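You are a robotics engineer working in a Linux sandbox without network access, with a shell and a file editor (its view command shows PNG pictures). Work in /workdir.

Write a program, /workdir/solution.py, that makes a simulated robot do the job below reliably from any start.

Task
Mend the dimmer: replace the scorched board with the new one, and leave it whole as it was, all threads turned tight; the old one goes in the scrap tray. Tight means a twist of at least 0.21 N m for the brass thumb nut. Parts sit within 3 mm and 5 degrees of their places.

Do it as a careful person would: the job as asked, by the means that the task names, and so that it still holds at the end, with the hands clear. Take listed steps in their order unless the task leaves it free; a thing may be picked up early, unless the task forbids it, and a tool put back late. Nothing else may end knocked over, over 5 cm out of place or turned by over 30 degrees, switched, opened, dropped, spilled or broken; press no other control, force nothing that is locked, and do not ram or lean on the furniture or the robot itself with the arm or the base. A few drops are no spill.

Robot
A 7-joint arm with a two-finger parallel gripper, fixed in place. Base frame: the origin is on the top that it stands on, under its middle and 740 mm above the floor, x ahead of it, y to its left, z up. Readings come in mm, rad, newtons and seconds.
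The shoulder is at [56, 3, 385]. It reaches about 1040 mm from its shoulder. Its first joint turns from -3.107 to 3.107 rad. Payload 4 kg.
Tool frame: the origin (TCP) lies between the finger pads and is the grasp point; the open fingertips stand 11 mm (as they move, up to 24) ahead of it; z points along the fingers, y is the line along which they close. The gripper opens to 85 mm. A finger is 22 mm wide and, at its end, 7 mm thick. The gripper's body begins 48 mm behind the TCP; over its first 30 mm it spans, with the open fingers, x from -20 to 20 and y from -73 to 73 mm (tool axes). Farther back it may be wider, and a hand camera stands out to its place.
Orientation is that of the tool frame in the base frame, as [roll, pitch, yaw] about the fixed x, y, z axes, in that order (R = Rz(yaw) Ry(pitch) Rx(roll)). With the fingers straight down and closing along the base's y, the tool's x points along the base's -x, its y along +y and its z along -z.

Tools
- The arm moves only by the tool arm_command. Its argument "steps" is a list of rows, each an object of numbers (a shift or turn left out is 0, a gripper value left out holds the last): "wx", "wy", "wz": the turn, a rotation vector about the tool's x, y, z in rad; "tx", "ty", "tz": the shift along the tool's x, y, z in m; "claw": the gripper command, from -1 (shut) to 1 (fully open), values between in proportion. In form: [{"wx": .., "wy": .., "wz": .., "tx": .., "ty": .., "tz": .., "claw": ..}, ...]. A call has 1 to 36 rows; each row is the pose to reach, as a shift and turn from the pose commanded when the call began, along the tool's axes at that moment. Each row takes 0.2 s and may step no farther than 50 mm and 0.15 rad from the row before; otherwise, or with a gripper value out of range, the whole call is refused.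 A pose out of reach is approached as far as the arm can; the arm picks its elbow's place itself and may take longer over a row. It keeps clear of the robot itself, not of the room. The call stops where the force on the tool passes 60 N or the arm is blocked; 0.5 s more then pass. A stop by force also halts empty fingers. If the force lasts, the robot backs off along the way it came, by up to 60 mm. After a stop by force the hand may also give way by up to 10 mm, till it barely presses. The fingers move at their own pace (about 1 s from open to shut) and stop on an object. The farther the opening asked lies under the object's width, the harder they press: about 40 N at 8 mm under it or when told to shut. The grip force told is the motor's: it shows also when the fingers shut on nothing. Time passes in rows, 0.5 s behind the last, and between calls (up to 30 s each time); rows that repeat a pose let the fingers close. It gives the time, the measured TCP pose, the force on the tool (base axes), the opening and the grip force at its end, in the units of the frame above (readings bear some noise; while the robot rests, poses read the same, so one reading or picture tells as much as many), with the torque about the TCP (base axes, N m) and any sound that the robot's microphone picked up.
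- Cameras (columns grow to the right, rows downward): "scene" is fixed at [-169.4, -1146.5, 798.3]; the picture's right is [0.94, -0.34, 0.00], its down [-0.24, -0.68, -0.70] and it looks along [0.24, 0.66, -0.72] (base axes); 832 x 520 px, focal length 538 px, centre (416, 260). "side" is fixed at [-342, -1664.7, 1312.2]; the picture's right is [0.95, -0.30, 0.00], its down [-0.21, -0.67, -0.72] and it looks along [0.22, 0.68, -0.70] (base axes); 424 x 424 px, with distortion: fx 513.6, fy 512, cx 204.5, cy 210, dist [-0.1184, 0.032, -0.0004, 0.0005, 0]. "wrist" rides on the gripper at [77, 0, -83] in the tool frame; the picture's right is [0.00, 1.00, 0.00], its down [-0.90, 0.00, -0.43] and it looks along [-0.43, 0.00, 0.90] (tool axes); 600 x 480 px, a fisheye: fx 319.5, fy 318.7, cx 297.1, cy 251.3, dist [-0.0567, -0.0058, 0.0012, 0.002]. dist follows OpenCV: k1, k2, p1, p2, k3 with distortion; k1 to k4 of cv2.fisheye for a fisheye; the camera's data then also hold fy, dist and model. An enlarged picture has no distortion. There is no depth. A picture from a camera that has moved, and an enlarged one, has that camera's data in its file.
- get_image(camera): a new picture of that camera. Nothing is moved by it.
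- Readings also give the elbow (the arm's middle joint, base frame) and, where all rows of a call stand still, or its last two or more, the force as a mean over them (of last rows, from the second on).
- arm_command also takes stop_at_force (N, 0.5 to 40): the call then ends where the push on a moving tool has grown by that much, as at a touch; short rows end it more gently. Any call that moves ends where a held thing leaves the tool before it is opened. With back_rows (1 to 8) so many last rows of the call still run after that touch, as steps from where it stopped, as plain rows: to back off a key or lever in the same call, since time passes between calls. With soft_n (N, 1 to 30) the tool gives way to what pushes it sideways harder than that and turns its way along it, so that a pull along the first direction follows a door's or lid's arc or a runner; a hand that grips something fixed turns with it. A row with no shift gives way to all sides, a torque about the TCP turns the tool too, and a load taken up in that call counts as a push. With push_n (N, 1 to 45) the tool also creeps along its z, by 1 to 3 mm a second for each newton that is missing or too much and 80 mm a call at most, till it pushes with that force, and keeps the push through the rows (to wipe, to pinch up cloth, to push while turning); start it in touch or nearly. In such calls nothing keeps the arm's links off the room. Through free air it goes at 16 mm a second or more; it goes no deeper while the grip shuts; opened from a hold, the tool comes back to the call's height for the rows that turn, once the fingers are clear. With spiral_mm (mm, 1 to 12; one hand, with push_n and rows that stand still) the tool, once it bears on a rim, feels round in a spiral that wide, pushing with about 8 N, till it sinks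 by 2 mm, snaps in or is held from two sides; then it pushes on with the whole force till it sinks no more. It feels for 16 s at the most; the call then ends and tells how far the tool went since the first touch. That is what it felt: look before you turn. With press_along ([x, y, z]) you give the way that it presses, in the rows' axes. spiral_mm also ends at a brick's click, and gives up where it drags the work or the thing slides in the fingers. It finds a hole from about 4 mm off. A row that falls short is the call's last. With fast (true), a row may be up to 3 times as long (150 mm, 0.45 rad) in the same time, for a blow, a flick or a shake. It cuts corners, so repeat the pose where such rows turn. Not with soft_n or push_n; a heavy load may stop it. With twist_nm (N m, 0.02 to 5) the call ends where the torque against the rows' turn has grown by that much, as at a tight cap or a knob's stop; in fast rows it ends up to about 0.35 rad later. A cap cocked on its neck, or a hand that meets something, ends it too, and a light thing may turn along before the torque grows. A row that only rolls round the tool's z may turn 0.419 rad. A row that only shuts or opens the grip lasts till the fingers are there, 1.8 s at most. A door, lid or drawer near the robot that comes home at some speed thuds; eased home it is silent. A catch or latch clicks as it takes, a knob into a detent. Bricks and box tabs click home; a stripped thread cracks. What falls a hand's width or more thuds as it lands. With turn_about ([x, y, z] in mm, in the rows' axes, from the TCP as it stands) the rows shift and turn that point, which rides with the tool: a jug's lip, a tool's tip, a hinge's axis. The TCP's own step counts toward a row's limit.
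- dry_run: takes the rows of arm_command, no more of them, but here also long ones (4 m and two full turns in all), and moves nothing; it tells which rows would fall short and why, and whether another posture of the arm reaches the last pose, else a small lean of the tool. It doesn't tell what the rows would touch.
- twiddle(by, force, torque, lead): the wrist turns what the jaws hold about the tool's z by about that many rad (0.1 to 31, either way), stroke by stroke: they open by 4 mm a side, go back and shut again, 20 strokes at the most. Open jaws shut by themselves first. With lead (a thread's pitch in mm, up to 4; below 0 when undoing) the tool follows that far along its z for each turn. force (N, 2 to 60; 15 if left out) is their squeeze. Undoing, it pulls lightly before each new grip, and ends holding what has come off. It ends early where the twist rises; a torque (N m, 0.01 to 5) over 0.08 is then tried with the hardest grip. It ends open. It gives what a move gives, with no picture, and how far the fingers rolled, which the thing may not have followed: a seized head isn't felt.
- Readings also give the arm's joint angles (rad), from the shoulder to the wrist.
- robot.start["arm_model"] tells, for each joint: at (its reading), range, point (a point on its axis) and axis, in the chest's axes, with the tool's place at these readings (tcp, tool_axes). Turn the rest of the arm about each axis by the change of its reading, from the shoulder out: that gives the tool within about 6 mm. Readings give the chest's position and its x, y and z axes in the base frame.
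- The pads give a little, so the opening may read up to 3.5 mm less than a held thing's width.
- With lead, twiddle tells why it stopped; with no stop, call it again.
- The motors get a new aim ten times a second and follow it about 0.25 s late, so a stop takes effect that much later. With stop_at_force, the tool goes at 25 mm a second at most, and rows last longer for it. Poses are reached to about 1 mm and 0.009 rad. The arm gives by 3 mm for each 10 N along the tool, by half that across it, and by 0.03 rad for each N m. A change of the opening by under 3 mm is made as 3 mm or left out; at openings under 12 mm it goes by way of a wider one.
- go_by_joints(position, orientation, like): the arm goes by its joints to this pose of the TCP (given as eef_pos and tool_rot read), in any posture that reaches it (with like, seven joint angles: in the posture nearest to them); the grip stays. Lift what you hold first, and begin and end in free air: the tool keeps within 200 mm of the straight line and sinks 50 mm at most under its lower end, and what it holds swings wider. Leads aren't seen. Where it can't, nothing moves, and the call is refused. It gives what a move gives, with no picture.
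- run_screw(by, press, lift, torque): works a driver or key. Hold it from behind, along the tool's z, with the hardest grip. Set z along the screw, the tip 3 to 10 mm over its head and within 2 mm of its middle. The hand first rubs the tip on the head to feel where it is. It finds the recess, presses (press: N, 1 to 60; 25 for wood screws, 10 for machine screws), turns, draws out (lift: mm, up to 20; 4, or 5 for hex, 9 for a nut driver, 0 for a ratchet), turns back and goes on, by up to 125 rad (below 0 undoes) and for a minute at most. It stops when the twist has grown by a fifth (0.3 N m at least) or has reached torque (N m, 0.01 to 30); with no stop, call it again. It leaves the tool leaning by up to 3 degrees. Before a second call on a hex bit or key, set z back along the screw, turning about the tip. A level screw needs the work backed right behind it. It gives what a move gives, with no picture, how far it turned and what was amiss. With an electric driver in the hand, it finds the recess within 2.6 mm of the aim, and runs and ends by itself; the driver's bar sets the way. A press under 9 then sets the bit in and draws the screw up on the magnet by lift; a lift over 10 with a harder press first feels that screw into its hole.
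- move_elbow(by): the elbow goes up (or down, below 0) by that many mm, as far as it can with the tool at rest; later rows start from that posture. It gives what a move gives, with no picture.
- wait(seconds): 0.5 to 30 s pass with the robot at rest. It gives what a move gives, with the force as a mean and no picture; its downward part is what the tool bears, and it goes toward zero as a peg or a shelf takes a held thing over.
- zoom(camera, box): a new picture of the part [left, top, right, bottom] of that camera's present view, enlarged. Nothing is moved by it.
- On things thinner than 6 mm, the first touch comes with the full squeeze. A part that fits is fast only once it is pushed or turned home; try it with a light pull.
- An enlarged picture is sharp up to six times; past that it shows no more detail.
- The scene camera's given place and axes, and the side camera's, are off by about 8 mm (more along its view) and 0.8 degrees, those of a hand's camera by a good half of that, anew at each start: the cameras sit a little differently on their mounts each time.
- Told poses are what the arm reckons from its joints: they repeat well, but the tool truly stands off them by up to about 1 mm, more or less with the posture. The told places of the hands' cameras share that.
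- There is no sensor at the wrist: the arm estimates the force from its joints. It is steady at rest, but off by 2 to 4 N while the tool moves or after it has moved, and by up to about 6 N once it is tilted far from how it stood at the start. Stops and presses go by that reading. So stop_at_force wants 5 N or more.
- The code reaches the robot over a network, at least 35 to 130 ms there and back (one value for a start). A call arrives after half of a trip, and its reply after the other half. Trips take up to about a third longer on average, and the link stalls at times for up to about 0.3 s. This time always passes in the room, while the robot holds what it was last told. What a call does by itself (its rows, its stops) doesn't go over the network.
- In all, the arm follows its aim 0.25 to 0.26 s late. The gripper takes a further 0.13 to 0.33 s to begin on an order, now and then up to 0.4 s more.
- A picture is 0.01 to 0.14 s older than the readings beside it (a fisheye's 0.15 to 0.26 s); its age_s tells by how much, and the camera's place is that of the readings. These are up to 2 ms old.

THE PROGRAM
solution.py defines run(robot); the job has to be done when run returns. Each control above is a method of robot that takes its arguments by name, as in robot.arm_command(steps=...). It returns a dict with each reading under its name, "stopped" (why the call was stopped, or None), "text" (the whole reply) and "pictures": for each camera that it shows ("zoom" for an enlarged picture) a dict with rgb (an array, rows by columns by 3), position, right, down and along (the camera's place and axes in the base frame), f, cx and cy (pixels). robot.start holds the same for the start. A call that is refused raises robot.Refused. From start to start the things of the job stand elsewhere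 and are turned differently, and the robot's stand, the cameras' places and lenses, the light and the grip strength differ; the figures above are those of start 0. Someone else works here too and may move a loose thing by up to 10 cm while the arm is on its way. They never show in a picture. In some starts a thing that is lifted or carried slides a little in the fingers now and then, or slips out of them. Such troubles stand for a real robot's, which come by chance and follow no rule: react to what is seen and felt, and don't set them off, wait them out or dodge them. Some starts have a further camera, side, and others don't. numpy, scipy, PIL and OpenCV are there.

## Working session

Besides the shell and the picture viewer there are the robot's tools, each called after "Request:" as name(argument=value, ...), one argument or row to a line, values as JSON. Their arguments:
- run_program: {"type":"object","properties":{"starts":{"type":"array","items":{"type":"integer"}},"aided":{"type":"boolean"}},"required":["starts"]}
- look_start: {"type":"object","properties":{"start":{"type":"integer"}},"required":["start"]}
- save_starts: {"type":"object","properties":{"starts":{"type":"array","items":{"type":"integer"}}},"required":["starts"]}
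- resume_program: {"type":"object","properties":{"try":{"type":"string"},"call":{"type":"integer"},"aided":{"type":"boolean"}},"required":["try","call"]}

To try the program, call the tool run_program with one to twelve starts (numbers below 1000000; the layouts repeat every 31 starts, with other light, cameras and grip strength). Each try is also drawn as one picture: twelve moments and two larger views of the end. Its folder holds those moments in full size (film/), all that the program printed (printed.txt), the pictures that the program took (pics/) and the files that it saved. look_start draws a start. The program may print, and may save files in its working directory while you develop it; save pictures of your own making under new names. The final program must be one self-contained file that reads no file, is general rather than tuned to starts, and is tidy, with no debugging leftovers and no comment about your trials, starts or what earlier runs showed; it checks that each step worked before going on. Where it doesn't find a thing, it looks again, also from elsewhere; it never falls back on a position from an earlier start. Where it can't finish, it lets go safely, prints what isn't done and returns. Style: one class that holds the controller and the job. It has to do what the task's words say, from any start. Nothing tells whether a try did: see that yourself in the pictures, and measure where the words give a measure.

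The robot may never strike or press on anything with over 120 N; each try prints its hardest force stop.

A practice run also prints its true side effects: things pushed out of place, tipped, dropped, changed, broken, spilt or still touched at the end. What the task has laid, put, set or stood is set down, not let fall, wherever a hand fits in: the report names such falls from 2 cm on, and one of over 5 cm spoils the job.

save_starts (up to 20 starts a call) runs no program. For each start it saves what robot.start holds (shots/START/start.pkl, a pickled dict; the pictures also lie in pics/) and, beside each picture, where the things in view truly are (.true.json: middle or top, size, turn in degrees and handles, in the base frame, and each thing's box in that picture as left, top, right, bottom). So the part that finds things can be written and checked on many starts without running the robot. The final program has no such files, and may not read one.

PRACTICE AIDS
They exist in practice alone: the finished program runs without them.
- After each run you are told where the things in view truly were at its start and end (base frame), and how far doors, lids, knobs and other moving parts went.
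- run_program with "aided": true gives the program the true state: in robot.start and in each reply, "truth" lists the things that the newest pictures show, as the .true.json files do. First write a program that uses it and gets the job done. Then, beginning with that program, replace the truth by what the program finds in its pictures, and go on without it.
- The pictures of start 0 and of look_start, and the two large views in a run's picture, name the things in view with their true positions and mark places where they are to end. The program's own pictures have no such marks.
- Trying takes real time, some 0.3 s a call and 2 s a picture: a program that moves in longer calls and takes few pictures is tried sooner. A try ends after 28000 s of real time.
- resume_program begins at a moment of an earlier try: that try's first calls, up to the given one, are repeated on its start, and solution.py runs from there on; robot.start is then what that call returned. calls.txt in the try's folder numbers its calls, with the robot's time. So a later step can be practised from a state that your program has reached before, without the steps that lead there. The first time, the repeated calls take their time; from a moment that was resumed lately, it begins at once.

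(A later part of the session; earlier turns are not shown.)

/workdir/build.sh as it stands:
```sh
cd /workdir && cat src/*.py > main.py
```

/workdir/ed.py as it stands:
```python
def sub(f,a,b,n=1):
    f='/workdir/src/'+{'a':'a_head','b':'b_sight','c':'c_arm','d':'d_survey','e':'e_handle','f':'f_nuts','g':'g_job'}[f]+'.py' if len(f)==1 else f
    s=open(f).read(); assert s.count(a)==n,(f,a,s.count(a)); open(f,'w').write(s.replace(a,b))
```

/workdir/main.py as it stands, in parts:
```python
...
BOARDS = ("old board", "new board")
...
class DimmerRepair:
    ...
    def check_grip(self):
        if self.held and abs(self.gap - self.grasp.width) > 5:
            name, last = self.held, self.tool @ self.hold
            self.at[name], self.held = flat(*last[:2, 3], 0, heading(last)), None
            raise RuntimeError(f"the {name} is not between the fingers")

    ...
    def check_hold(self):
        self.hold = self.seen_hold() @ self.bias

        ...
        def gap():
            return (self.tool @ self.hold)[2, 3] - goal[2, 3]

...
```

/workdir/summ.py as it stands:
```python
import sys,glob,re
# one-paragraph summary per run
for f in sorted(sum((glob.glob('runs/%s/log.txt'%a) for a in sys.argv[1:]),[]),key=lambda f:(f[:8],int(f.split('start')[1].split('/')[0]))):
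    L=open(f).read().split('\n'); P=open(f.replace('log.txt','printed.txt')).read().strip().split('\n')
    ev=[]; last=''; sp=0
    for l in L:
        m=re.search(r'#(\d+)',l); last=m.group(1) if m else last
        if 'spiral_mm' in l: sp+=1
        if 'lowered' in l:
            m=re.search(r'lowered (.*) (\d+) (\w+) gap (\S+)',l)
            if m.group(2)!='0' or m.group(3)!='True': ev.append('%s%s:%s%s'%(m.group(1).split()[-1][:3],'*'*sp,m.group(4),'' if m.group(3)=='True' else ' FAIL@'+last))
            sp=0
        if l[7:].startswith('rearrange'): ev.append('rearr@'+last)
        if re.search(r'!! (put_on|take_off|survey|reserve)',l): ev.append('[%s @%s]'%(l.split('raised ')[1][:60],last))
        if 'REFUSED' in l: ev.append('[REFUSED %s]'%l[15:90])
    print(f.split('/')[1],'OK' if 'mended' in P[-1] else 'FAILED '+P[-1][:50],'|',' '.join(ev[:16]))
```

```bash
cd /workdir && cat src/e_handle.py src/f_nuts.py src/g_job.py src/z_end.py
```

```text
    # -------------------------------------------------------------------------------- planning

    def free_spots(self, name):
        """Level poses on clear mat for a part to wait at, the roomiest and handiest first."""
        length, width, height = size(name)
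        claimed = np.zeros_like(self.ground)
        for points in (points for other, points in self.claims.items() if other != name):
            claimed[cells(points[points[:, 2] < height + 8])] = 1
        depth = inland(self.bench)
        bare = self.mat & (depth > 20) & (self.heights(name) < 1)
        room, unclaimed = inland(bare), inland(bare & (widened(claimed, 6) < 1))
        places = COARSE[::3, ::3].reshape(-1, 3)
        radii = norm(places[:, :2] - self.shoulder[:2], axis=1)
        places = places[(room[cells(places)] > width / 2) & (depth[cells(places)] > 90)
                        & (radii > 260) & (radii < 700)]
        footprint = filling(solid(0, 0, 0, 0, length, width), 12, [0])
        yaws = np.radians(np.arange(0, 360, 90 if name in NUTS else 10))
        under = cells(np.array([places[:, None] + carry(flat(yaw=yaw), footprint) for yaw in yaws]))
        margins, spare = room[under].min(2), unclaimed[under].min(2)
        costs = norm(places - self.at["chassis"][:3, 3], axis=1) - 10 * np.minimum(spare, 45)
        if name in self.spots:
            turns = np.abs(wrap(yaws - heading(self.spots[name])))[:, None]
            costs = norm(places - self.spots[name][:3, 3], axis=1) + 50 * turns
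        rows, columns = np.nonzero(margins > 7)
        best = np.argsort((costs + 900 * (spare <= 7))[rows, columns])[:1500]
        return [flat(*places[columns[index]], yaws[rows[index]]) for index in best]

    def places(self, name, site):
        """The poses in which a part may be set down on the bench, the tray or the chassis."""
        if site == "bench":
            return self.free_spots(name)
        if site == "tray":
            return [self.at[site] @ flat(x, 0, 4, yaw) for x in (0, -14, 14) for yaw in (0, np.pi)]
        seat = self.at[site] @ SEATS[name]
        if name not in NUTS:
            return [seat]
        poses = [seat @ flat(z=THREAD_LENGTH, yaw=yaw) for yaw in np.radians(np.arange(0, 360, 30))]
        return sorted(poses, key=lambda pose: abs(self.polar(pose @ self.grasp.pose)[5]))

    def plan(self, name, site):
        """The plainest grasp that serves both where the part is and on the site, with the site
        and the place on it. If no one grasp does, the part has to stop on the bench first."""
        choices = sorted(grasps(name), key=lambda grasp: grasp.cost
                         + 0.1 * abs(self.polar(self.at[name] @ grasp.pose)[5]))
        if self.held:
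            choices = [SimpleNamespace(pose=inv(self.hold), width=self.grasp.width)]
        for shrink, stop in product((0, 24), dict.fromkeys((site, "bench"))):
            here, there = self.heights(shrink=shrink), self.heights(name, shrink=shrink)
            goals = self.places(name, stop)
            for grasp in choices:
                points = hand_skin(grasp.width + SPREAD)
                if self.held or self.workable(self.at[name] @ grasp.pose, points, here):
                    for goal in goals:
                        if self.workable(goal @ grasp.pose, points, there, slack=4 if self.held else 0):
                            return grasp, stop, goal
        raise RuntimeError(f"there is no way to move the {name}")

    def reserve(self):
        """Goes through the job in thought and claims the room that each move will need, so that
        no part is put down in the way of a later one."""
        closed, bare = self.at, self.ground
        order = (*NUTS, "cover", "bar", *BOARDS)
        for name in (*BOARDS, "cover", "bar", *NUTS):
            self.at = {part: closed[part] for part in closed if part not in order[:order.index(name)]}
            site = {"old board": "tray", "new board": "chassis"}.get(name, "bench")
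            with suppress(RuntimeError):
                grasp, site, goal = self.plan(name, site)
                points = np.r_[carry(grasp.pose, hand_skin(grasp.width + SPREAD)), skin(SHAPES[name])]
                self.claims[name] = np.r_[carry(closed[name], points), carry(goal, points)]
                if site == "bench":
                    self.spots[name] = goal
                    self.ground = stamp(self.ground.copy(), [(goal, body) for body in SHAPES[name]], 6)
        self.at, self.ground = closed, bare

    # -------------------------------------------------------------------------------- handling

    def check_grip(self):
        if self.held and abs(self.gap - self.grasp.width) > 5:
            name, last = self.held, self.tool @ self.hold
            self.at[name], self.held = flat(*last[:2, 3], 0, heading(last)), None
            raise RuntimeError(f"the {name} is not between the fingers")

    def seen_hold(self):
        """How the part appears to sit in the fingers now."""
        self.check_grip()
        view = self.picture(carry(self.tool @ self.hold, corners(self.held)))
        near, far = (fit(view, SHAPES[self.held], view.tool @ self.hold, IN_HAND, reach,
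                         self.bodies(self.standing()), view.tool @ flat(z=16)) for reach in (3, 10))
        best = far if far.quality > near.quality + 0.06 else near
        if best.quality < 0.45:
            raise RuntimeError(f"the {self.held} does not show clearly in the fingers")
        return inv(view.tool) @ best.pose

    def check_hold(self):
        self.hold = self.seen_hold() @ self.bias

    def straddle(self, name, grasp):
        """Lowers the open fingers round a part, after a last look at it from close by."""
        self.jaws(grasp.width + SPREAD)
        self.travel(raised(self.at[name] @ grasp.pose, HOVER))
        self.measure(name)
        tool = self.at[name] @ grasp.pose
        self.settle(raised(tool, 28))
        if self.creep(tool, 10, 5) and distance(self.tool, tool) > 2:
            raise RuntimeError(f"something is in the way of the fingers at the {name}")
        self.settle(tool)

    def take(self, name, grasp):
        """Notes that the shut fingers hold the part, and by how much the camera misjudges that."""
        miss = change_between(self.at[name] @ grasp.pose, self.tool) * (1, 0, 1, 0, 1, 0)
        self.held, self.grasp, self.hold = name, grasp, inv(nudged(grasp.pose, miss))
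        self.mounted.discard(name)
        self.bias = np.eye(4)
        seen = self.seen_hold()
        if mismatch(name, seen, self.hold) < 3:
            self.bias = inv(seen) @ self.hold

    def pick(self, name, grasp):
        """Grips a part and lifts it: off its guides gently, off the bench backing away first."""
        on_bench = self.at[name][2, 3] < 2
        self.straddle(name, grasp)
        self.jaws(0)
        self.take(name, grasp)
        if on_bench:
            self.move(raised(self.aim, 5))
            self.move(flat(*-32 * self.aim[:2, 2]) @ self.aim)
        elif self.creep(raised(self.aim, ENTRY[name] + 3), 25, 5):
            self.check_grip()
            raise RuntimeError(f"the {name} is stuck")
        self.check_hold()
        if not on_bench:
            self.move(raised(self.aim, STUD_TOP + 15 - (self.tool @ self.hold)[2, 3]))

    def lower(self, goal, entry):
        """Lowers the held part to the goal, feeling for its guides where it catches on them; entry
        is the height at which it meets them. If it does not get there, it is lifted free again."""
        def above():
            return raised(goal, entry + 4) @ inv(self.hold)

        def gap():
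            return (self.tool @ self.hold)[2, 3] - goal[2, 3]

        if self.creep(above(), 9, 5):
            return False
        self.settle(above())
        for _ in range(3):
            bears = self.creep(raised(self.aim, -gap() - 4.5), 5, 1.25)
            self.check_grip()
            if bears and entry and gap() > 0.9:
                self.send([np.zeros(6)] * 3, push_n=6, spiral_mm=3, press_along=(-self.aim[2, :3]).tolist())
            cocked = norm(change_between(above(), self.tool)[3:]) > 0.06
            if not bears or not entry or gap() < 0.9 or cocked:
                break
        if bears and gap() < (1.6 if entry else 5):
            return True
        with suppress(RuntimeError):
            self.check_hold()
        self.check_grip()
        if self.creep(above(), 20):
            name = self.held
            self.let_go(self.tool @ self.hold)
            raise RuntimeError(f"the {name} has jammed")
        return False

    def let_go(self, pose):
        self.jaws(self.grasp.width + SPREAD)
        self.at[self.held], self.held = pose, None
        self.move(raised(self.aim, HOVER))

    def set_down(self, site):
        """Puts the held part down on the site, or else on the bench, and checks that it sits there.
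        Returns which of the two it was."""
        name = self.held
        if site != "bench":
            self.confirm("cover" if name in NUTS else "bar" if name == "cover" else site)
        _, site, goal = self.plan(name, site)
        guided = site == "chassis"
        self.travel(raised(goal, STUD_TOP + 30 - goal[2, 3] if guided else HOVER) @ inv(self.hold))
        self.check_hold()
        if guided and name in NUTS:
            goal = raised(self.sight("stud", raised(goal, -THREAD_LENGTH)), THREAD_LENGTH)
        if not self.lower(goal, ENTRY[name] * guided):
            if site != "bench":
                return self.set_down("bench")
            self.mat[cells(carry(goal, skin(SHAPES[name])))] = False
            raise RuntimeError(f"something is in the way of the {name}")
        self.let_go(goal)
        seen = self.sight(name, goal, ON_THREAD if name in NUTS else LEVEL, 4 if guided else 9)
        if guided and mismatch(name, seen, goal) > 3.5:
            self.at[name] = seen
            raise RuntimeError(f"the {name} does not sit in its place")
        if guided:
            self.mounted.add(name)
        return site

    def transfer(self, name, site):
        for _ in range(3):
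            if not self.held:
                if site == "chassis" and name not in NUTS:
                    self.locate(site)
                self.locate(name)
                self.pick(name, self.plan(name, site)[0])
            if self.set_down(site) == site:
                return
        raise RuntimeError(f"the {name} could not be brought to the {site}")

    # -------------------------------------------------------------------------------- the nuts

    def take_stance(self, name, way):
        """Straddles a nut at the start of the longest stroke that the hand can make round it,
        leaning as little as its reach allows. Returns the grasp and the stroke's angle."""
        heights, points = self.heights(), hand_skin(size(name)[0] + SPREAD)
        yaws = self.polar(self.at[name])[0] + way * np.linspace(-2.3, 2.3, 24)
        poses = [flat(*self.at[name][:3, 3], yaw) for yaw in yaws]
        for grasp in (grasp for grasp in grasps(name) if grasp.yaw == 0):
            free = [self.workable(pose @ grasp.pose, points, heights, HOVER + 10) for pose in poses]
            arcs = [list(arc) for usable, arc in groupby(range(len(free)), free.__getitem__) if usable]
            arc = max(arcs, key=len, default=[])
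            if len(arc) > 10:
                self.at[name] = poses[arc[0]]
                self.straddle(name, grasp)
                return grasp, yaws[arc[-1]] - yaws[arc[0]]
        raise RuntimeError(f"there is no room to turn the {name}")

    def swing(self, name, angle, opening, rise=0, **options):
        """Sets the fingers, then swings the tool round the nut's axis, anticlockwise from above."""
        centre = carry(inv(self.aim), self.at[name][:3, 3])
        upright = self.aim[2, 2] < -0.999
        axis = np.array([0, 0, -1]) if upright else self.aim[2, :3]
        count = int(abs(angle) / (0.41 if upright else 0.14)) + 1
        changes = []
        for share in np.arange(count + 1) / count:
            turn = axis * angle * share
            orbit = 0 if upright else centre - Rotation.from_rotvec(turn).apply(centre)
            changes.append(np.r_[orbit + axis * rise * share, turn])
        self.opening, self.at[name] = opening, raised(self.at[name], rise)
        stopped = self.send(changes, **options)
        if stopped and not options:
            raise RuntimeError(f"the hand was stopped at the {name} ({stopped})")
        if opening < size(name)[0] and abs(self.gap - size(name)[0]) > 5:
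            raise RuntimeError(f"the fingers missed the {name}")
        return stopped

    def backed_off(self, name):
        """How far a nut is above its seat."""
        return self.at[name][2, 3] - SEATS[name][2, 3]

    def unscrew(self, name):
        """Turns a nut off its thread, stroke by stroke, and lifts it off the stud."""
        self.locate(name)
        grasp, stroke = self.take_stance(name, 1)
        advance = PITCH * stroke / (2 * np.pi)
        for _ in range(int((THREAD_LENGTH + 4) / advance)):
            self.swing(name, stroke, 0, np.clip(THREAD_LENGTH - self.backed_off(name), 0, advance))
            if self.backed_off(name) > THREAD_LENGTH - 0.01:
                gripped = self.aim
                if not self.creep(raised(gripped, ENTRY[name] + 4), 7):
                    self.at[name] = self.tool @ inv(grasp.pose)
                    return self.take(name, grasp)
                self.move(gripped)
            self.swing(name, -stroke, grasp.width + 9)
        raise RuntimeError(f"the {name} did not come off")

    def tighten(self, name):
        """Runs a nut down with a light grip, then turns it tight with the hardest one."""
        grasp, stroke = self.take_stance(name, -1)
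        advance = PITCH * -stroke / (2 * np.pi)
        for _ in range(int((self.backed_off(name) + 1) / advance) + 1):
            self.swing(name, stroke, grasp.width - 3, -np.clip(self.backed_off(name), 0, advance))
            self.swing(name, -stroke, grasp.width + 9)
        self.move(raised(self.aim, HOVER))
        self.take_stance(name, -1)
        if self.backed_off(name) > 1.5:
            raise RuntimeError(f"the {name} has not run down to the cover")
        start = self.aim
        for _ in range(4):
            tight = self.swing(name, -1.9, 0, twist_nm=TWIST)
            self.jaws(grasp.width + 9)
            self.settle(start)
            if tight:
                self.swing(name, -1, 0)
                self.jaws(grasp.width + SPREAD)
                return self.move(raised(self.aim, HOVER))
        raise RuntimeError(f"the {name} turns without getting tight")

    # --------------------------------------------------------------------------------- the job

    def take_off(self, name):
        if name in NUTS and name in self.mounted:
            self.unscrew(name)
        if name in BOARDS:
            self.mounted.discard(name)
        self.transfer(name, "tray" if name in BOARDS else "bench")

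    def put_on(self, name):
        if name not in self.mounted:
            self.transfer(name, "chassis")
        if name in NUTS:
            self.tighten(name)
        self.claims.pop(name, None)

    def back_off(self):
        """Frees the hand from whatever it is at, without letting go of a part that it carries."""
        with suppress(RuntimeError, self.robot.Refused):
            self.check_grip()
        if not self.held:
            self.jaws(max(self.opening, 50))
        self.creep(self.reachable(raised(self.aim, 40)), 25, 5)

    def persist(self, step, *arguments):
        """Tries a step till it has worked, a few times at most; tells whether it has."""
        for _ in range(6):
            try:
                step(*arguments)
                return True
            except (RuntimeError, self.robot.Refused) as trouble:
                print(f"Trouble: {trouble}.")
                self.back_off()
        return False

    def run(self):
        steps = [("find the parts", self.survey), ("plan where parts can wait", self.reserve),
                 *[(f"take the {name} out", self.take_off, name)
                   for name in (*NUTS, "cover", "bar", "old board")],
                 *[(f"put the {name} in", self.put_on, name)
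                   for name in ("new board", "bar", "cover", *NUTS)]]
        while steps and self.persist(*steps[0][1:]):
            steps.pop(0)
        if self.held:
            self.persist(self.set_down, "bench")
        self.back_off()
        print("Not done: " + "; ".join(step[0] for step in steps) if steps else "The dimmer is mended.")

def run(robot):
    DimmerRepair(robot).run()
```

```bash
cd /workdir && python summ.py '027_*' | cut -c1-420; cat dbg.py; cat devsol.py; cat lg.py
```

```text
027_start4 OK | boa:-0.0 bar:0.2 cov*:0.0 nut:-0.2 nut:-0.8
027_start8 FAILED Not done: put the bar in; put the cover in; put th | rearr@2 boa:-0.6 bar*:39.1 FAIL@350 bar*:37.8 FAIL@402 bar*:38.5 FAIL@454 [the bar could not be brought to the chassis @462] bar*:0.3 [the bar does not sit in its place @506] bar***:38.3 FAIL@554 bar*:-0.1 [the bar does not sit in its place @604] bar*:37.5 FAIL@648 bar**:-0.2 [the bar does not sit in its place @701] bar*:-0.9 [the bar does not sit
027_start10 FAILED Not done: take the old board out; put the new boar | [there is no way to move the old board @252] [there is no way to move the old board @257] [there is no way to move the old board @263] [there is no way to move the old board @268] [there is no way to move the old board @273] [there is no way to move the old board @278]
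027_start11 FAILED Not done: put the cover in; put the first nut in;  | boa:-0.1 bar*:-0.2 cov:56.0 FAIL@360 cov:53.9 FAIL@401 cov:53.7 FAIL@442 [the cover could not be brought to the chassis @450] [the cover does not show where it should @464] [there is no way to move the cover @476] [there is no way to move the cover @485] [there is no way to move the cover @494] [there is no way to move the cover @503]
027_start12 OK | boa*:-0.1 bar:0.0 cov:0.2 nut:-0.3 nut:-0.8
027_start14 OK | boa:-0.5 bar*:0.2 cov:0.5 nut:-0.6 nut:-0.4
027_start15 OK | boa:0.1 bar*:38.4 FAIL@376 bar***:32.7 FAIL@429 [the bar does not show where it should @451] bar*:-0.3 cov:0.2 nut:-0.5 nut:-0.9
027_start16 OK | boa:-0.2 bar*:-0.6 cov:0.1 nut:-0.4 nut:-0.4
027_start17 FAILED Not done: put the cover in; put the first nut in;  | boa:-0.5 bar*:38.2 FAIL@384 bar*:0.6 cov:85.6 FAIL@474 [there is no way to move the cover @474] cov:31.4 FAIL@483 [there is no way to move the cover @483] cov:35.8 FAIL@492 [there is no way to move the cover @492] cov:30.8 FAIL@501 [there is no way to move the cover @501] cov:34.4 FAIL@510 [there is no way to move the cover @510] cov:37.1 FAIL@51
027_start22 OK | boa:-0.0 bar*:-0.1 cov:0.1 nut:-0.4 nut:-0.6
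027_start23 OK | boa:-0.3 bar:0.2 cov***:24.1 FAIL@397 cov:0.2 nut:-0.9 nut:-0.5
027_start28 FAILED Not done: put the bar in; put the cover in; put th | boa:0.3 bar*:0.2 [the bar does not sit in its place @346] bar*:-0.6 [the bar does not sit in its place @387] bar*:37.5 FAIL@432 [the bar is not between the fingers @471] bar*:37.9 FAIL@516 bar*:38.4 FAIL@566 bar:-0.3 FAIL@576 [something is in the way of the bar @576] bar**:37.6 FAIL@594 [the bar is not between the fingers @631] bar*:0.2 [the bar 
"""development wrapper: logs every call and saves pictures with their context"""
import time,pickle,traceback,sys,os,builtins
import numpy as np, cv2
import main as M
np.set_printoptions(suppress=True,linewidth=220,precision=2)
T0=time.time(); LOG=None; JOB=None; N=[0]; TRUTH={}
def log(*a): print('[%4.0f]'%(time.time()-T0),*a,file=LOG,flush=True)
def xyy(T): return np.r_[T[:3,3],np.degrees(M.heading(T))]
def tilt(T): return np.degrees(np.arccos(min(1,abs(T[2,2]))))
class Spy:
    def __init__(s,r): s.r=r; s.start=r.start; s.Refused=r.Refused; s.n=0; s.truth=r.start.get('truth'); s.t=0
    def __getattr__(s,k):
        f=getattr(s.r,k)
        def g(**kw):
            s.n+=1
            try: r=f(**kw)
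            except s.Refused as e: log('REFUSED',k,e); raise
            if r.get('truth'): s.truth=r['truth']
            s.t=r.get('time',s.t)
            if k in('get_image','zoom'): s.pic=list(r['pictures'].values())[0]; s.pic_truth=r.get('truth')
            elif k=='dry_run': log('  #%d dry'%s.n,r['text'][:200].replace('\n',' | '))
            elif k!='wait':
                ex=[x[:150] for x in r['text'].split('\n') if not x.startswith(("joints allow",'time','eef_pos','tool_rot','force:','torque:','finger_gap','grip_force','joint angles','elbow','chest','mean force'))]
                log('  #%d %s'%(s.n,k[:7]),len(kw.get('steps',[])),{a:b for a,b in kw.items() if a!='steps'} or '','t',r['time'],r['eef_pos'],'F',r['force'],'gap',r['finger_gap'],r['grip_force'],'q',np.array(r['joint angles']),ex or '')
            return r
        return g
def traced(cls,names):
    for n in names:
        if not hasattr(cls,n): continue
        def mk(n,f):
            def g(self,*a,**k):
                log(n,*[xyy(x) if isinstance(x,np.ndarray) and x.shape==(4,4) else x for x in a if isinstance(x,(str,int,float,np.ndarray))])
                try: return f(self,*a,**k)
                except RuntimeError as e: log('!!',n,'raised',e); raise
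            return g
        setattr(cls,n,mk(n,getattr(cls,n)))
def install(robot):
    global LOG,JOB
    LOG=open('log.txt','w'); spy=Spy(robot); C=M.DimmerRepair
    traced(C,'survey calibrate reserve locate pick set_down unscrew tighten take_stance put_on take_off back_off rearrange'.split())
    pic=C.picture
    def picture(self,points=None):
        v=pic(self,points); N[0]+=1; v.id=N[0]
        p=dict(spy.pic); p['rgb']=cv2.imencode('.jpg',p['rgb'],[cv2.IMWRITE_JPEG_QUALITY,97,cv2.IMWRITE_JPEG_SAMPLING_FACTOR,cv2.IMWRITE_JPEG_SAMPLING_FACTOR_444])[1]
        pickle.dump(dict(pic=p,tool=v.tool,gap=self.gap,mount=self.mount,at=dict(self.at),held=self.held,hold=self.hold,mounted=set(self.mounted),truth=spy.pic_truth,call=spy.n,more={k:v for k,v in vars(self).items() if k in('grasp','opening','aim','spots','bias')}),open('p%03d.pkl'%v.id,'wb'))
        return v
    C.picture=picture
    fit,search=M.fit,M.search
    def fit2(view,bodies,pose,doubt,reach=6,others=(),pivot=None):
        t=time.time(); r=fit(view,bodies,pose,doubt,reach,others,pivot)
        name=next((k for k,b in M.SHAPES.items() if b is bodies),'?'); name={'first nut':'nut','old board':'board'}.get(name,name)
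        c=M.change_between(pose,r.pose)
        log(' fit p%03d'%view.id,name,'HELD' if pivot is not None else '','q %.2f n %d'%(r.quality,len(getattr(r,'edges',[]))),xyy(r.pose),'change',np.r_[c[:3],np.degrees(c[3:])])
        with open('fits.pkl','ab') as f: pickle.dump(dict(id=view.id,name=name,pose=r.pose,prior=pose,doubt=doubt,reach=reach,others=list(others),pivot=pivot,q=r.quality,bodies=bodies),f)
        return r
    def search2(views,bodies,near,span,*a,**k):
        t=time.time(); p,s=search(views,bodies,near,span,*a,**k); log(' search',[getattr(v,'id',0) for v in views],len(bodies),span,'score %.2f'%s,xyy(p),'was',xyy(near),'%.1fs'%(time.time()-t)); return p,s
    M.fit,M.search=fit2,search2
    low=C.lower
    def low2(self,goal,entry):
        n=self.held; r=low(self,goal,entry); log('lowered',n,entry,r,'gap %.1f'%((self.tool@self.hold)[2,3]-goal[2,3]),xyy(goal)); return r
    C.lower=low2
    send=C.send
    def send2(self,changes,**o):
        aim=M.nudged(self.aim,changes[-1]); r=send(self,changes,**o); c=M.change_between(aim,self.tool)
        print('          miss',np.r_[aim[:3,:3]@c[:3],1000*aim[:3,:3]@c[3:]].round(1),file=LOG); return r
    C.send=send2
    return spy
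def state(job,name='state'):
    pickle.dump({k:v for k,v in vars(job).items() if k not in('robot','lens','views')},open(name+'.pkl','wb'))
def revive(robot,run,n):
    """the job as it stood at picture n of that run (resume at the call printed by callof)"""
    spy=install(robot); j=M.DimmerRepair.__new__(M.DimmerRepair)
    vars(j).update(pickle.load(open('/workdir/runs/%s/state.pkl'%run,'rb')))
    d=pickle.load(open('/workdir/runs/%s/p%03d.pkl'%(run,n),'rb'))
    for k in ('mount','at','held','hold','mounted'): setattr(j,k,d[k])
    j.robot=spy; j.lens=M.make_view(robot.get_image(camera='wrist')['pictures']['wrist'])
    j.note(robot.wait(seconds=0.5)); j.aim=j.tool; j.opening=0 if j.held else round(j.gap)
    if j.held: j.grasp=min(M.grasps(j.held),key=lambda g:np.abs((g.pose@j.hold-np.eye(4))*[100,100,100,1]).sum())
    vars(j).update(d.get('more',{}))
    return j
import sys; sys.path.insert(0,'/workdir')
import dbg, main as M
def run(robot):
    spy=dbg.install(robot); j=M.DimmerRepair(spy)
    try: j.run()
    finally: dbg.state(j)
import sys,re
# compact log viewer: lg.py run from_pattern nlines [skip]
L=open('runs/%s/log.txt'%sys.argv[1]).read().split('\n'); out=[]
for l in L:
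    if l.strip().startswith('miss'):
        if out: out[-1]+=' m'+re.sub(r'\s+',' ',l.strip()[4:])
        continue
    l=re.sub(r'^\[ *\d+\] ','',l); l=re.sub(r' q \[[^\]]*\]','',l) if '-q' not in sys.argv else l
    l=re.sub(r'\s+',' ',l).replace('arm_com ','').replace("{'stop_at_force': ",'{F').replace(', ',',').replace('[ ','[').replace(' ]',']'); out.append(l)
A=[a for a in sys.argv if a!='-q']
idx=[i for i,l in enumerate(out) if re.search(A[2],l)]; i=idx[int(A[4]) if len(A)>4 else 0]; n=int(A[3])
for l in (out[i:i+n] if n>0 else out[max(0,i+n):i+1]): print(l[:250])
```

```bash
cd /workdir && python lg.py 027_start23 'put_on cover' 48 | cut -c1-230
```

```text
put_on cover
locate chassis
 #354 3 t 599.0 [436.3,50.7,200.3] F [0.8,-1.7,-1.1] gap 43.9 0.0  m [-0.2 -0. -0.3 -4.3 1.7 6. ]
 search [80] 21 140 score 0.66 [411.2 42.33 0. 17.93] was [411.2 42.33 0. 17.93] 0.9s
 fit p081 chassis q 0.89 n 234 [410.91 42.38 0. 17.94] change [-0.26 0.14 0. -0. 0. 0.01]
locate cover
 #358 16 t 605.4 [718.9,140.3,261.4] F [-0.2,-0.5,1.7] gap 43.9 0.2  m [-0.3 0.5 -0.6 1.2 2.3 7.5]
 search [82] 4 140 score 0.81 [693. 135. 0. 10.] was [693. 135. 0. 10.] 0.9s
 fit p083 cover q 0.88 n 182 [693.59 134.89 -0. 9.92] change [0.56 -0.21 -0. -0. -0. -0.08]
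pick cover
 #362 1 t 608.3 [718.7,140.2,261.5] F [-0.2,-0.5,1.7] gap 37.9 0.0  m [-0.5 0.4 -0.5 1.2 2.3 7.5]
 #363 5 t 609.9 [693.2,136.3,154.7] F [0.3,0.7,1.1] gap 37.9 0.1  m [ 0. 1.2 -0.2 1.2 2.2 8.8]
 fit p084 cover q 0.88 n 137 [693.46 134.75 -0. 9.85] change [-0.15 -0.12 -0. 0. -0. -0.07]
 #366 1 t 612.2 [692.5,135.5,126.9] F [0.6,-0.1,-1.3] gap 37.9 0.1  m [-0.5 0.5 -1. 1.2 2.2 1.1]
 #367 1 t 613.0 [692.7,135.7,128.1] F [0.7,-0.4,-1.3] gap 37.9 0.1  m [-0.3 0.7 0.2 1.6 0.3 1.1]
 #368 1 t 613.8 [693.8,135.4,128.2] F [1.0,-0.1,-1.1] gap 37.9 0.0  m [0.8 0.4 0.3 1.6 0.3 1.1]
 #369 1 t 614.6 [692.8,134.6,127.6] F [1.0,-0.2,-1.5] gap 37.9 0.1  m [-0.2 -0.4 -0.3 1.6 0.3 1.1]
 #370 6 {F10} t 616.4 [692.9,135.0,99.7] F [1.4,-0.7,0.1] gap 37.9 0.0  m [-0.1 0. -0.2 1.6 0.3 1.1]
 #371 1 t 617.2 [693.0,135.0,100.2] F [1.6,-0.9,0.0] gap 37.9 0.1  m [-0. 0. 0.3 1.6 0.3 1.1]
 #372 1 t 618.8 [692.8,134.9,100.2] F [1.0,-0.4,7.6] gap 18.0 40.1  m [-0.2 -0.1 0.3 1.6 0.3 1.1]
 fit p085 cover HELD q 0.85 n 110 [693.39 134.52 -0.34 9.78] change [-0.62 -0.28 -0.2 -0.19 0.4 -0.07]
 fit p085 cover HELD q 0.85 n 110 [693.39 134.52 -0.33 9.78] change [-0.63 -0.28 -0.2 -0.19 0.4 -0.07]
 #375 1 t 621.2 [692.4,134.6,102.4] F [1.8,-0.1,-3.4] gap 18.0 39.6  m [-0.6 -0.4 -2.5 1.2 2.2 1.1]
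 #376 1 t 622.0 [692.8,134.7,103.4] F [1.8,0.3,-3.2] gap 18.0 40.2  m [-0.2 -0.3 -1.5 1.6 0.3 1.1]
 fit p086 cover HELD q 0.85 n 110 [692.55 134.24 3.08 9.83] change [-0.67 -0.27 -0.19 -0.18 0.43 -0.07]
 fit p086 cover HELD q 0.85 n 110 [692.55 134.24 3.08 9.83] change [-0.67 -0.27 -0.19 -0.18 0.43 -0.07]
set_down chassis
locate bar
 #379 17 t 627.6 [488.5,-111.1,258.2] F [-1.1,0.0,-2.8] gap 18.0 40.5  m [ 0. -0.1 0.5 -2.7 3.3 -3.2]
 search [87] 21 140 score 0.35 [410.91 42.38 0. 20.94] was [410.91 42.38 0. 17.94] 0.3s
 fit p088 bar q 0.99 n 186 [411.14 43.2 79. 17.86] change [0.48 0.71 0. 0. 0. -0.08]
 #383 8 t 631.8 [409.9,42.6,243.6] F [0.6,0.0,-3.7] gap 18.0 39.6  m [-0.3 0. 0.4 -1.5 0.1 6. ]
 fit p089 cover HELD q 0.89 n 110 [410.14 41.25 143.07 18.17] change [-0.67 -0.35 -0.23 -0.24 0.42 -0.07]
 fit p089 cover HELD q 0.89 n 110 [410.15 41.26 143.07 18.16] change [-0.67 -0.35 -0.23 -0.24 0.41 -0.07]
 #386 19 {F9} t 637.7 [410.1,41.8,148.0] F [-0.4,0.2,-2.8] gap 18.0 40.0  m [-0.2 -0.7 -0.2 -2.5 0.2 5.1]
 #387 1 t 638.5 [409.9,41.9,148.1] F [0.0,0.0,-2.8] gap 18.0 39.9  m [-0.4 -0.6 -0.1 -2.5 0.2 5.1]
 #388 1 t 639.3 [410.5,42.8,148.0] F [-0.4,0.5,-3.0] gap 18.0 39.7  m [ 0.2 0.3 -0.2 -2.5 0.2 -1.9]
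 #389 20 {F5} t 643.5 [410.9,42.5,130.0] F [0.4,-1.2,-2.0] gap 18.0 40.2 ["stopped in row 18: the force on the tool changed by as much as was asked; the commanded pose now lies on the row's line,as far along as the tool got"] m [ 
 #390 3 {'push_n': 6,'spiral_mm': 3,'press_along': [-0.0019999986666669185,0.0004073455842488066,0.9999979170352844]} t 660.7 [411.2,43.6,129.6] F [1.1,0.5,4.6] gap 18.0 40.0 ['the tool went since the first touch: [0.0,1.0,-0.4]']
 #391 8 {F5} t 661.7 [411.0,43.5,129.6] F [1.0,-0.2,-1.6] gap 18.0 39.9 ["stopped in row 2: the force on the tool changed by as much as was asked; the commanded pose now lies on the row's line,as far along as the tool got"] m [-0.
 #392 3 {'push_n': 6,'spiral_mm': 3,'press_along': [-7.676151381197371e-17,-0.005592624435545559,0.9999843611536747]} t 678.7 [411.9,43.3,129.1] F [-6.8,-5.7,2.5] gap 18.0 39.7 ['the tool went since the first touch: [0.4,-0.4,-0.3
 #393 8 {F5} t 679.9 [411.8,43.3,129.1] F [0.2,-1.0,-2.3] gap 18.0 39.8 ["stopped in row 3: the force on the tool changed by as much as was asked; the commanded pose now lies on the row's line,as far along as the tool got"] m [-0.
 #394 3 {'push_n': 6,'spiral_mm': 3,'press_along': [0.011999712002073577,-0.003592387193907921,0.9999215477556805]} t 697.0 [410.8,42.5,128.9] F [2.8,-2.1,-2.9] gap 18.0 39.3 ['the tool went since the first touch: [-1.4,-0.5,-0.2]
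 fit p090 cover HELD q 0.99 n 111 [410.17 42.1 24.06 18.44] change [3.32 0.16 -4.71 0.2 -2.37 -0.6]
 fit p090 cover HELD q 0.99 n 111 [410.17 42.1 24.07 18.44] change [3.32 0.16 -4.71 0.2 -2.37 -0.6]
 #397 10 {F20} t 701.2 [410.2,43.8,152.9] F [-0.1,0.0,-3.0] gap 18.0 39.2  m [-1. 0.7 0.1 6.1 5. 35.7]
lowered cover 20 False gap 24.1 [410.91 42.38 24. 17.94]
set_down bench
```

```bash
cd /workdir && python - <<'E'
from ed import sub
sub('e','''            self.check_grip()
            if bears and entry and gap() > 0.9:
''','''            self.check_grip()
            if bears and entry and gap() > 0.9 and self.held not in BOARDS:
                with suppress(RuntimeError):
                    self.check_hold()
            if bears and entry and gap() > 0.9:
''')
E
sh build.sh; cp devsol.py solution.py
```

```text
(no output)
```

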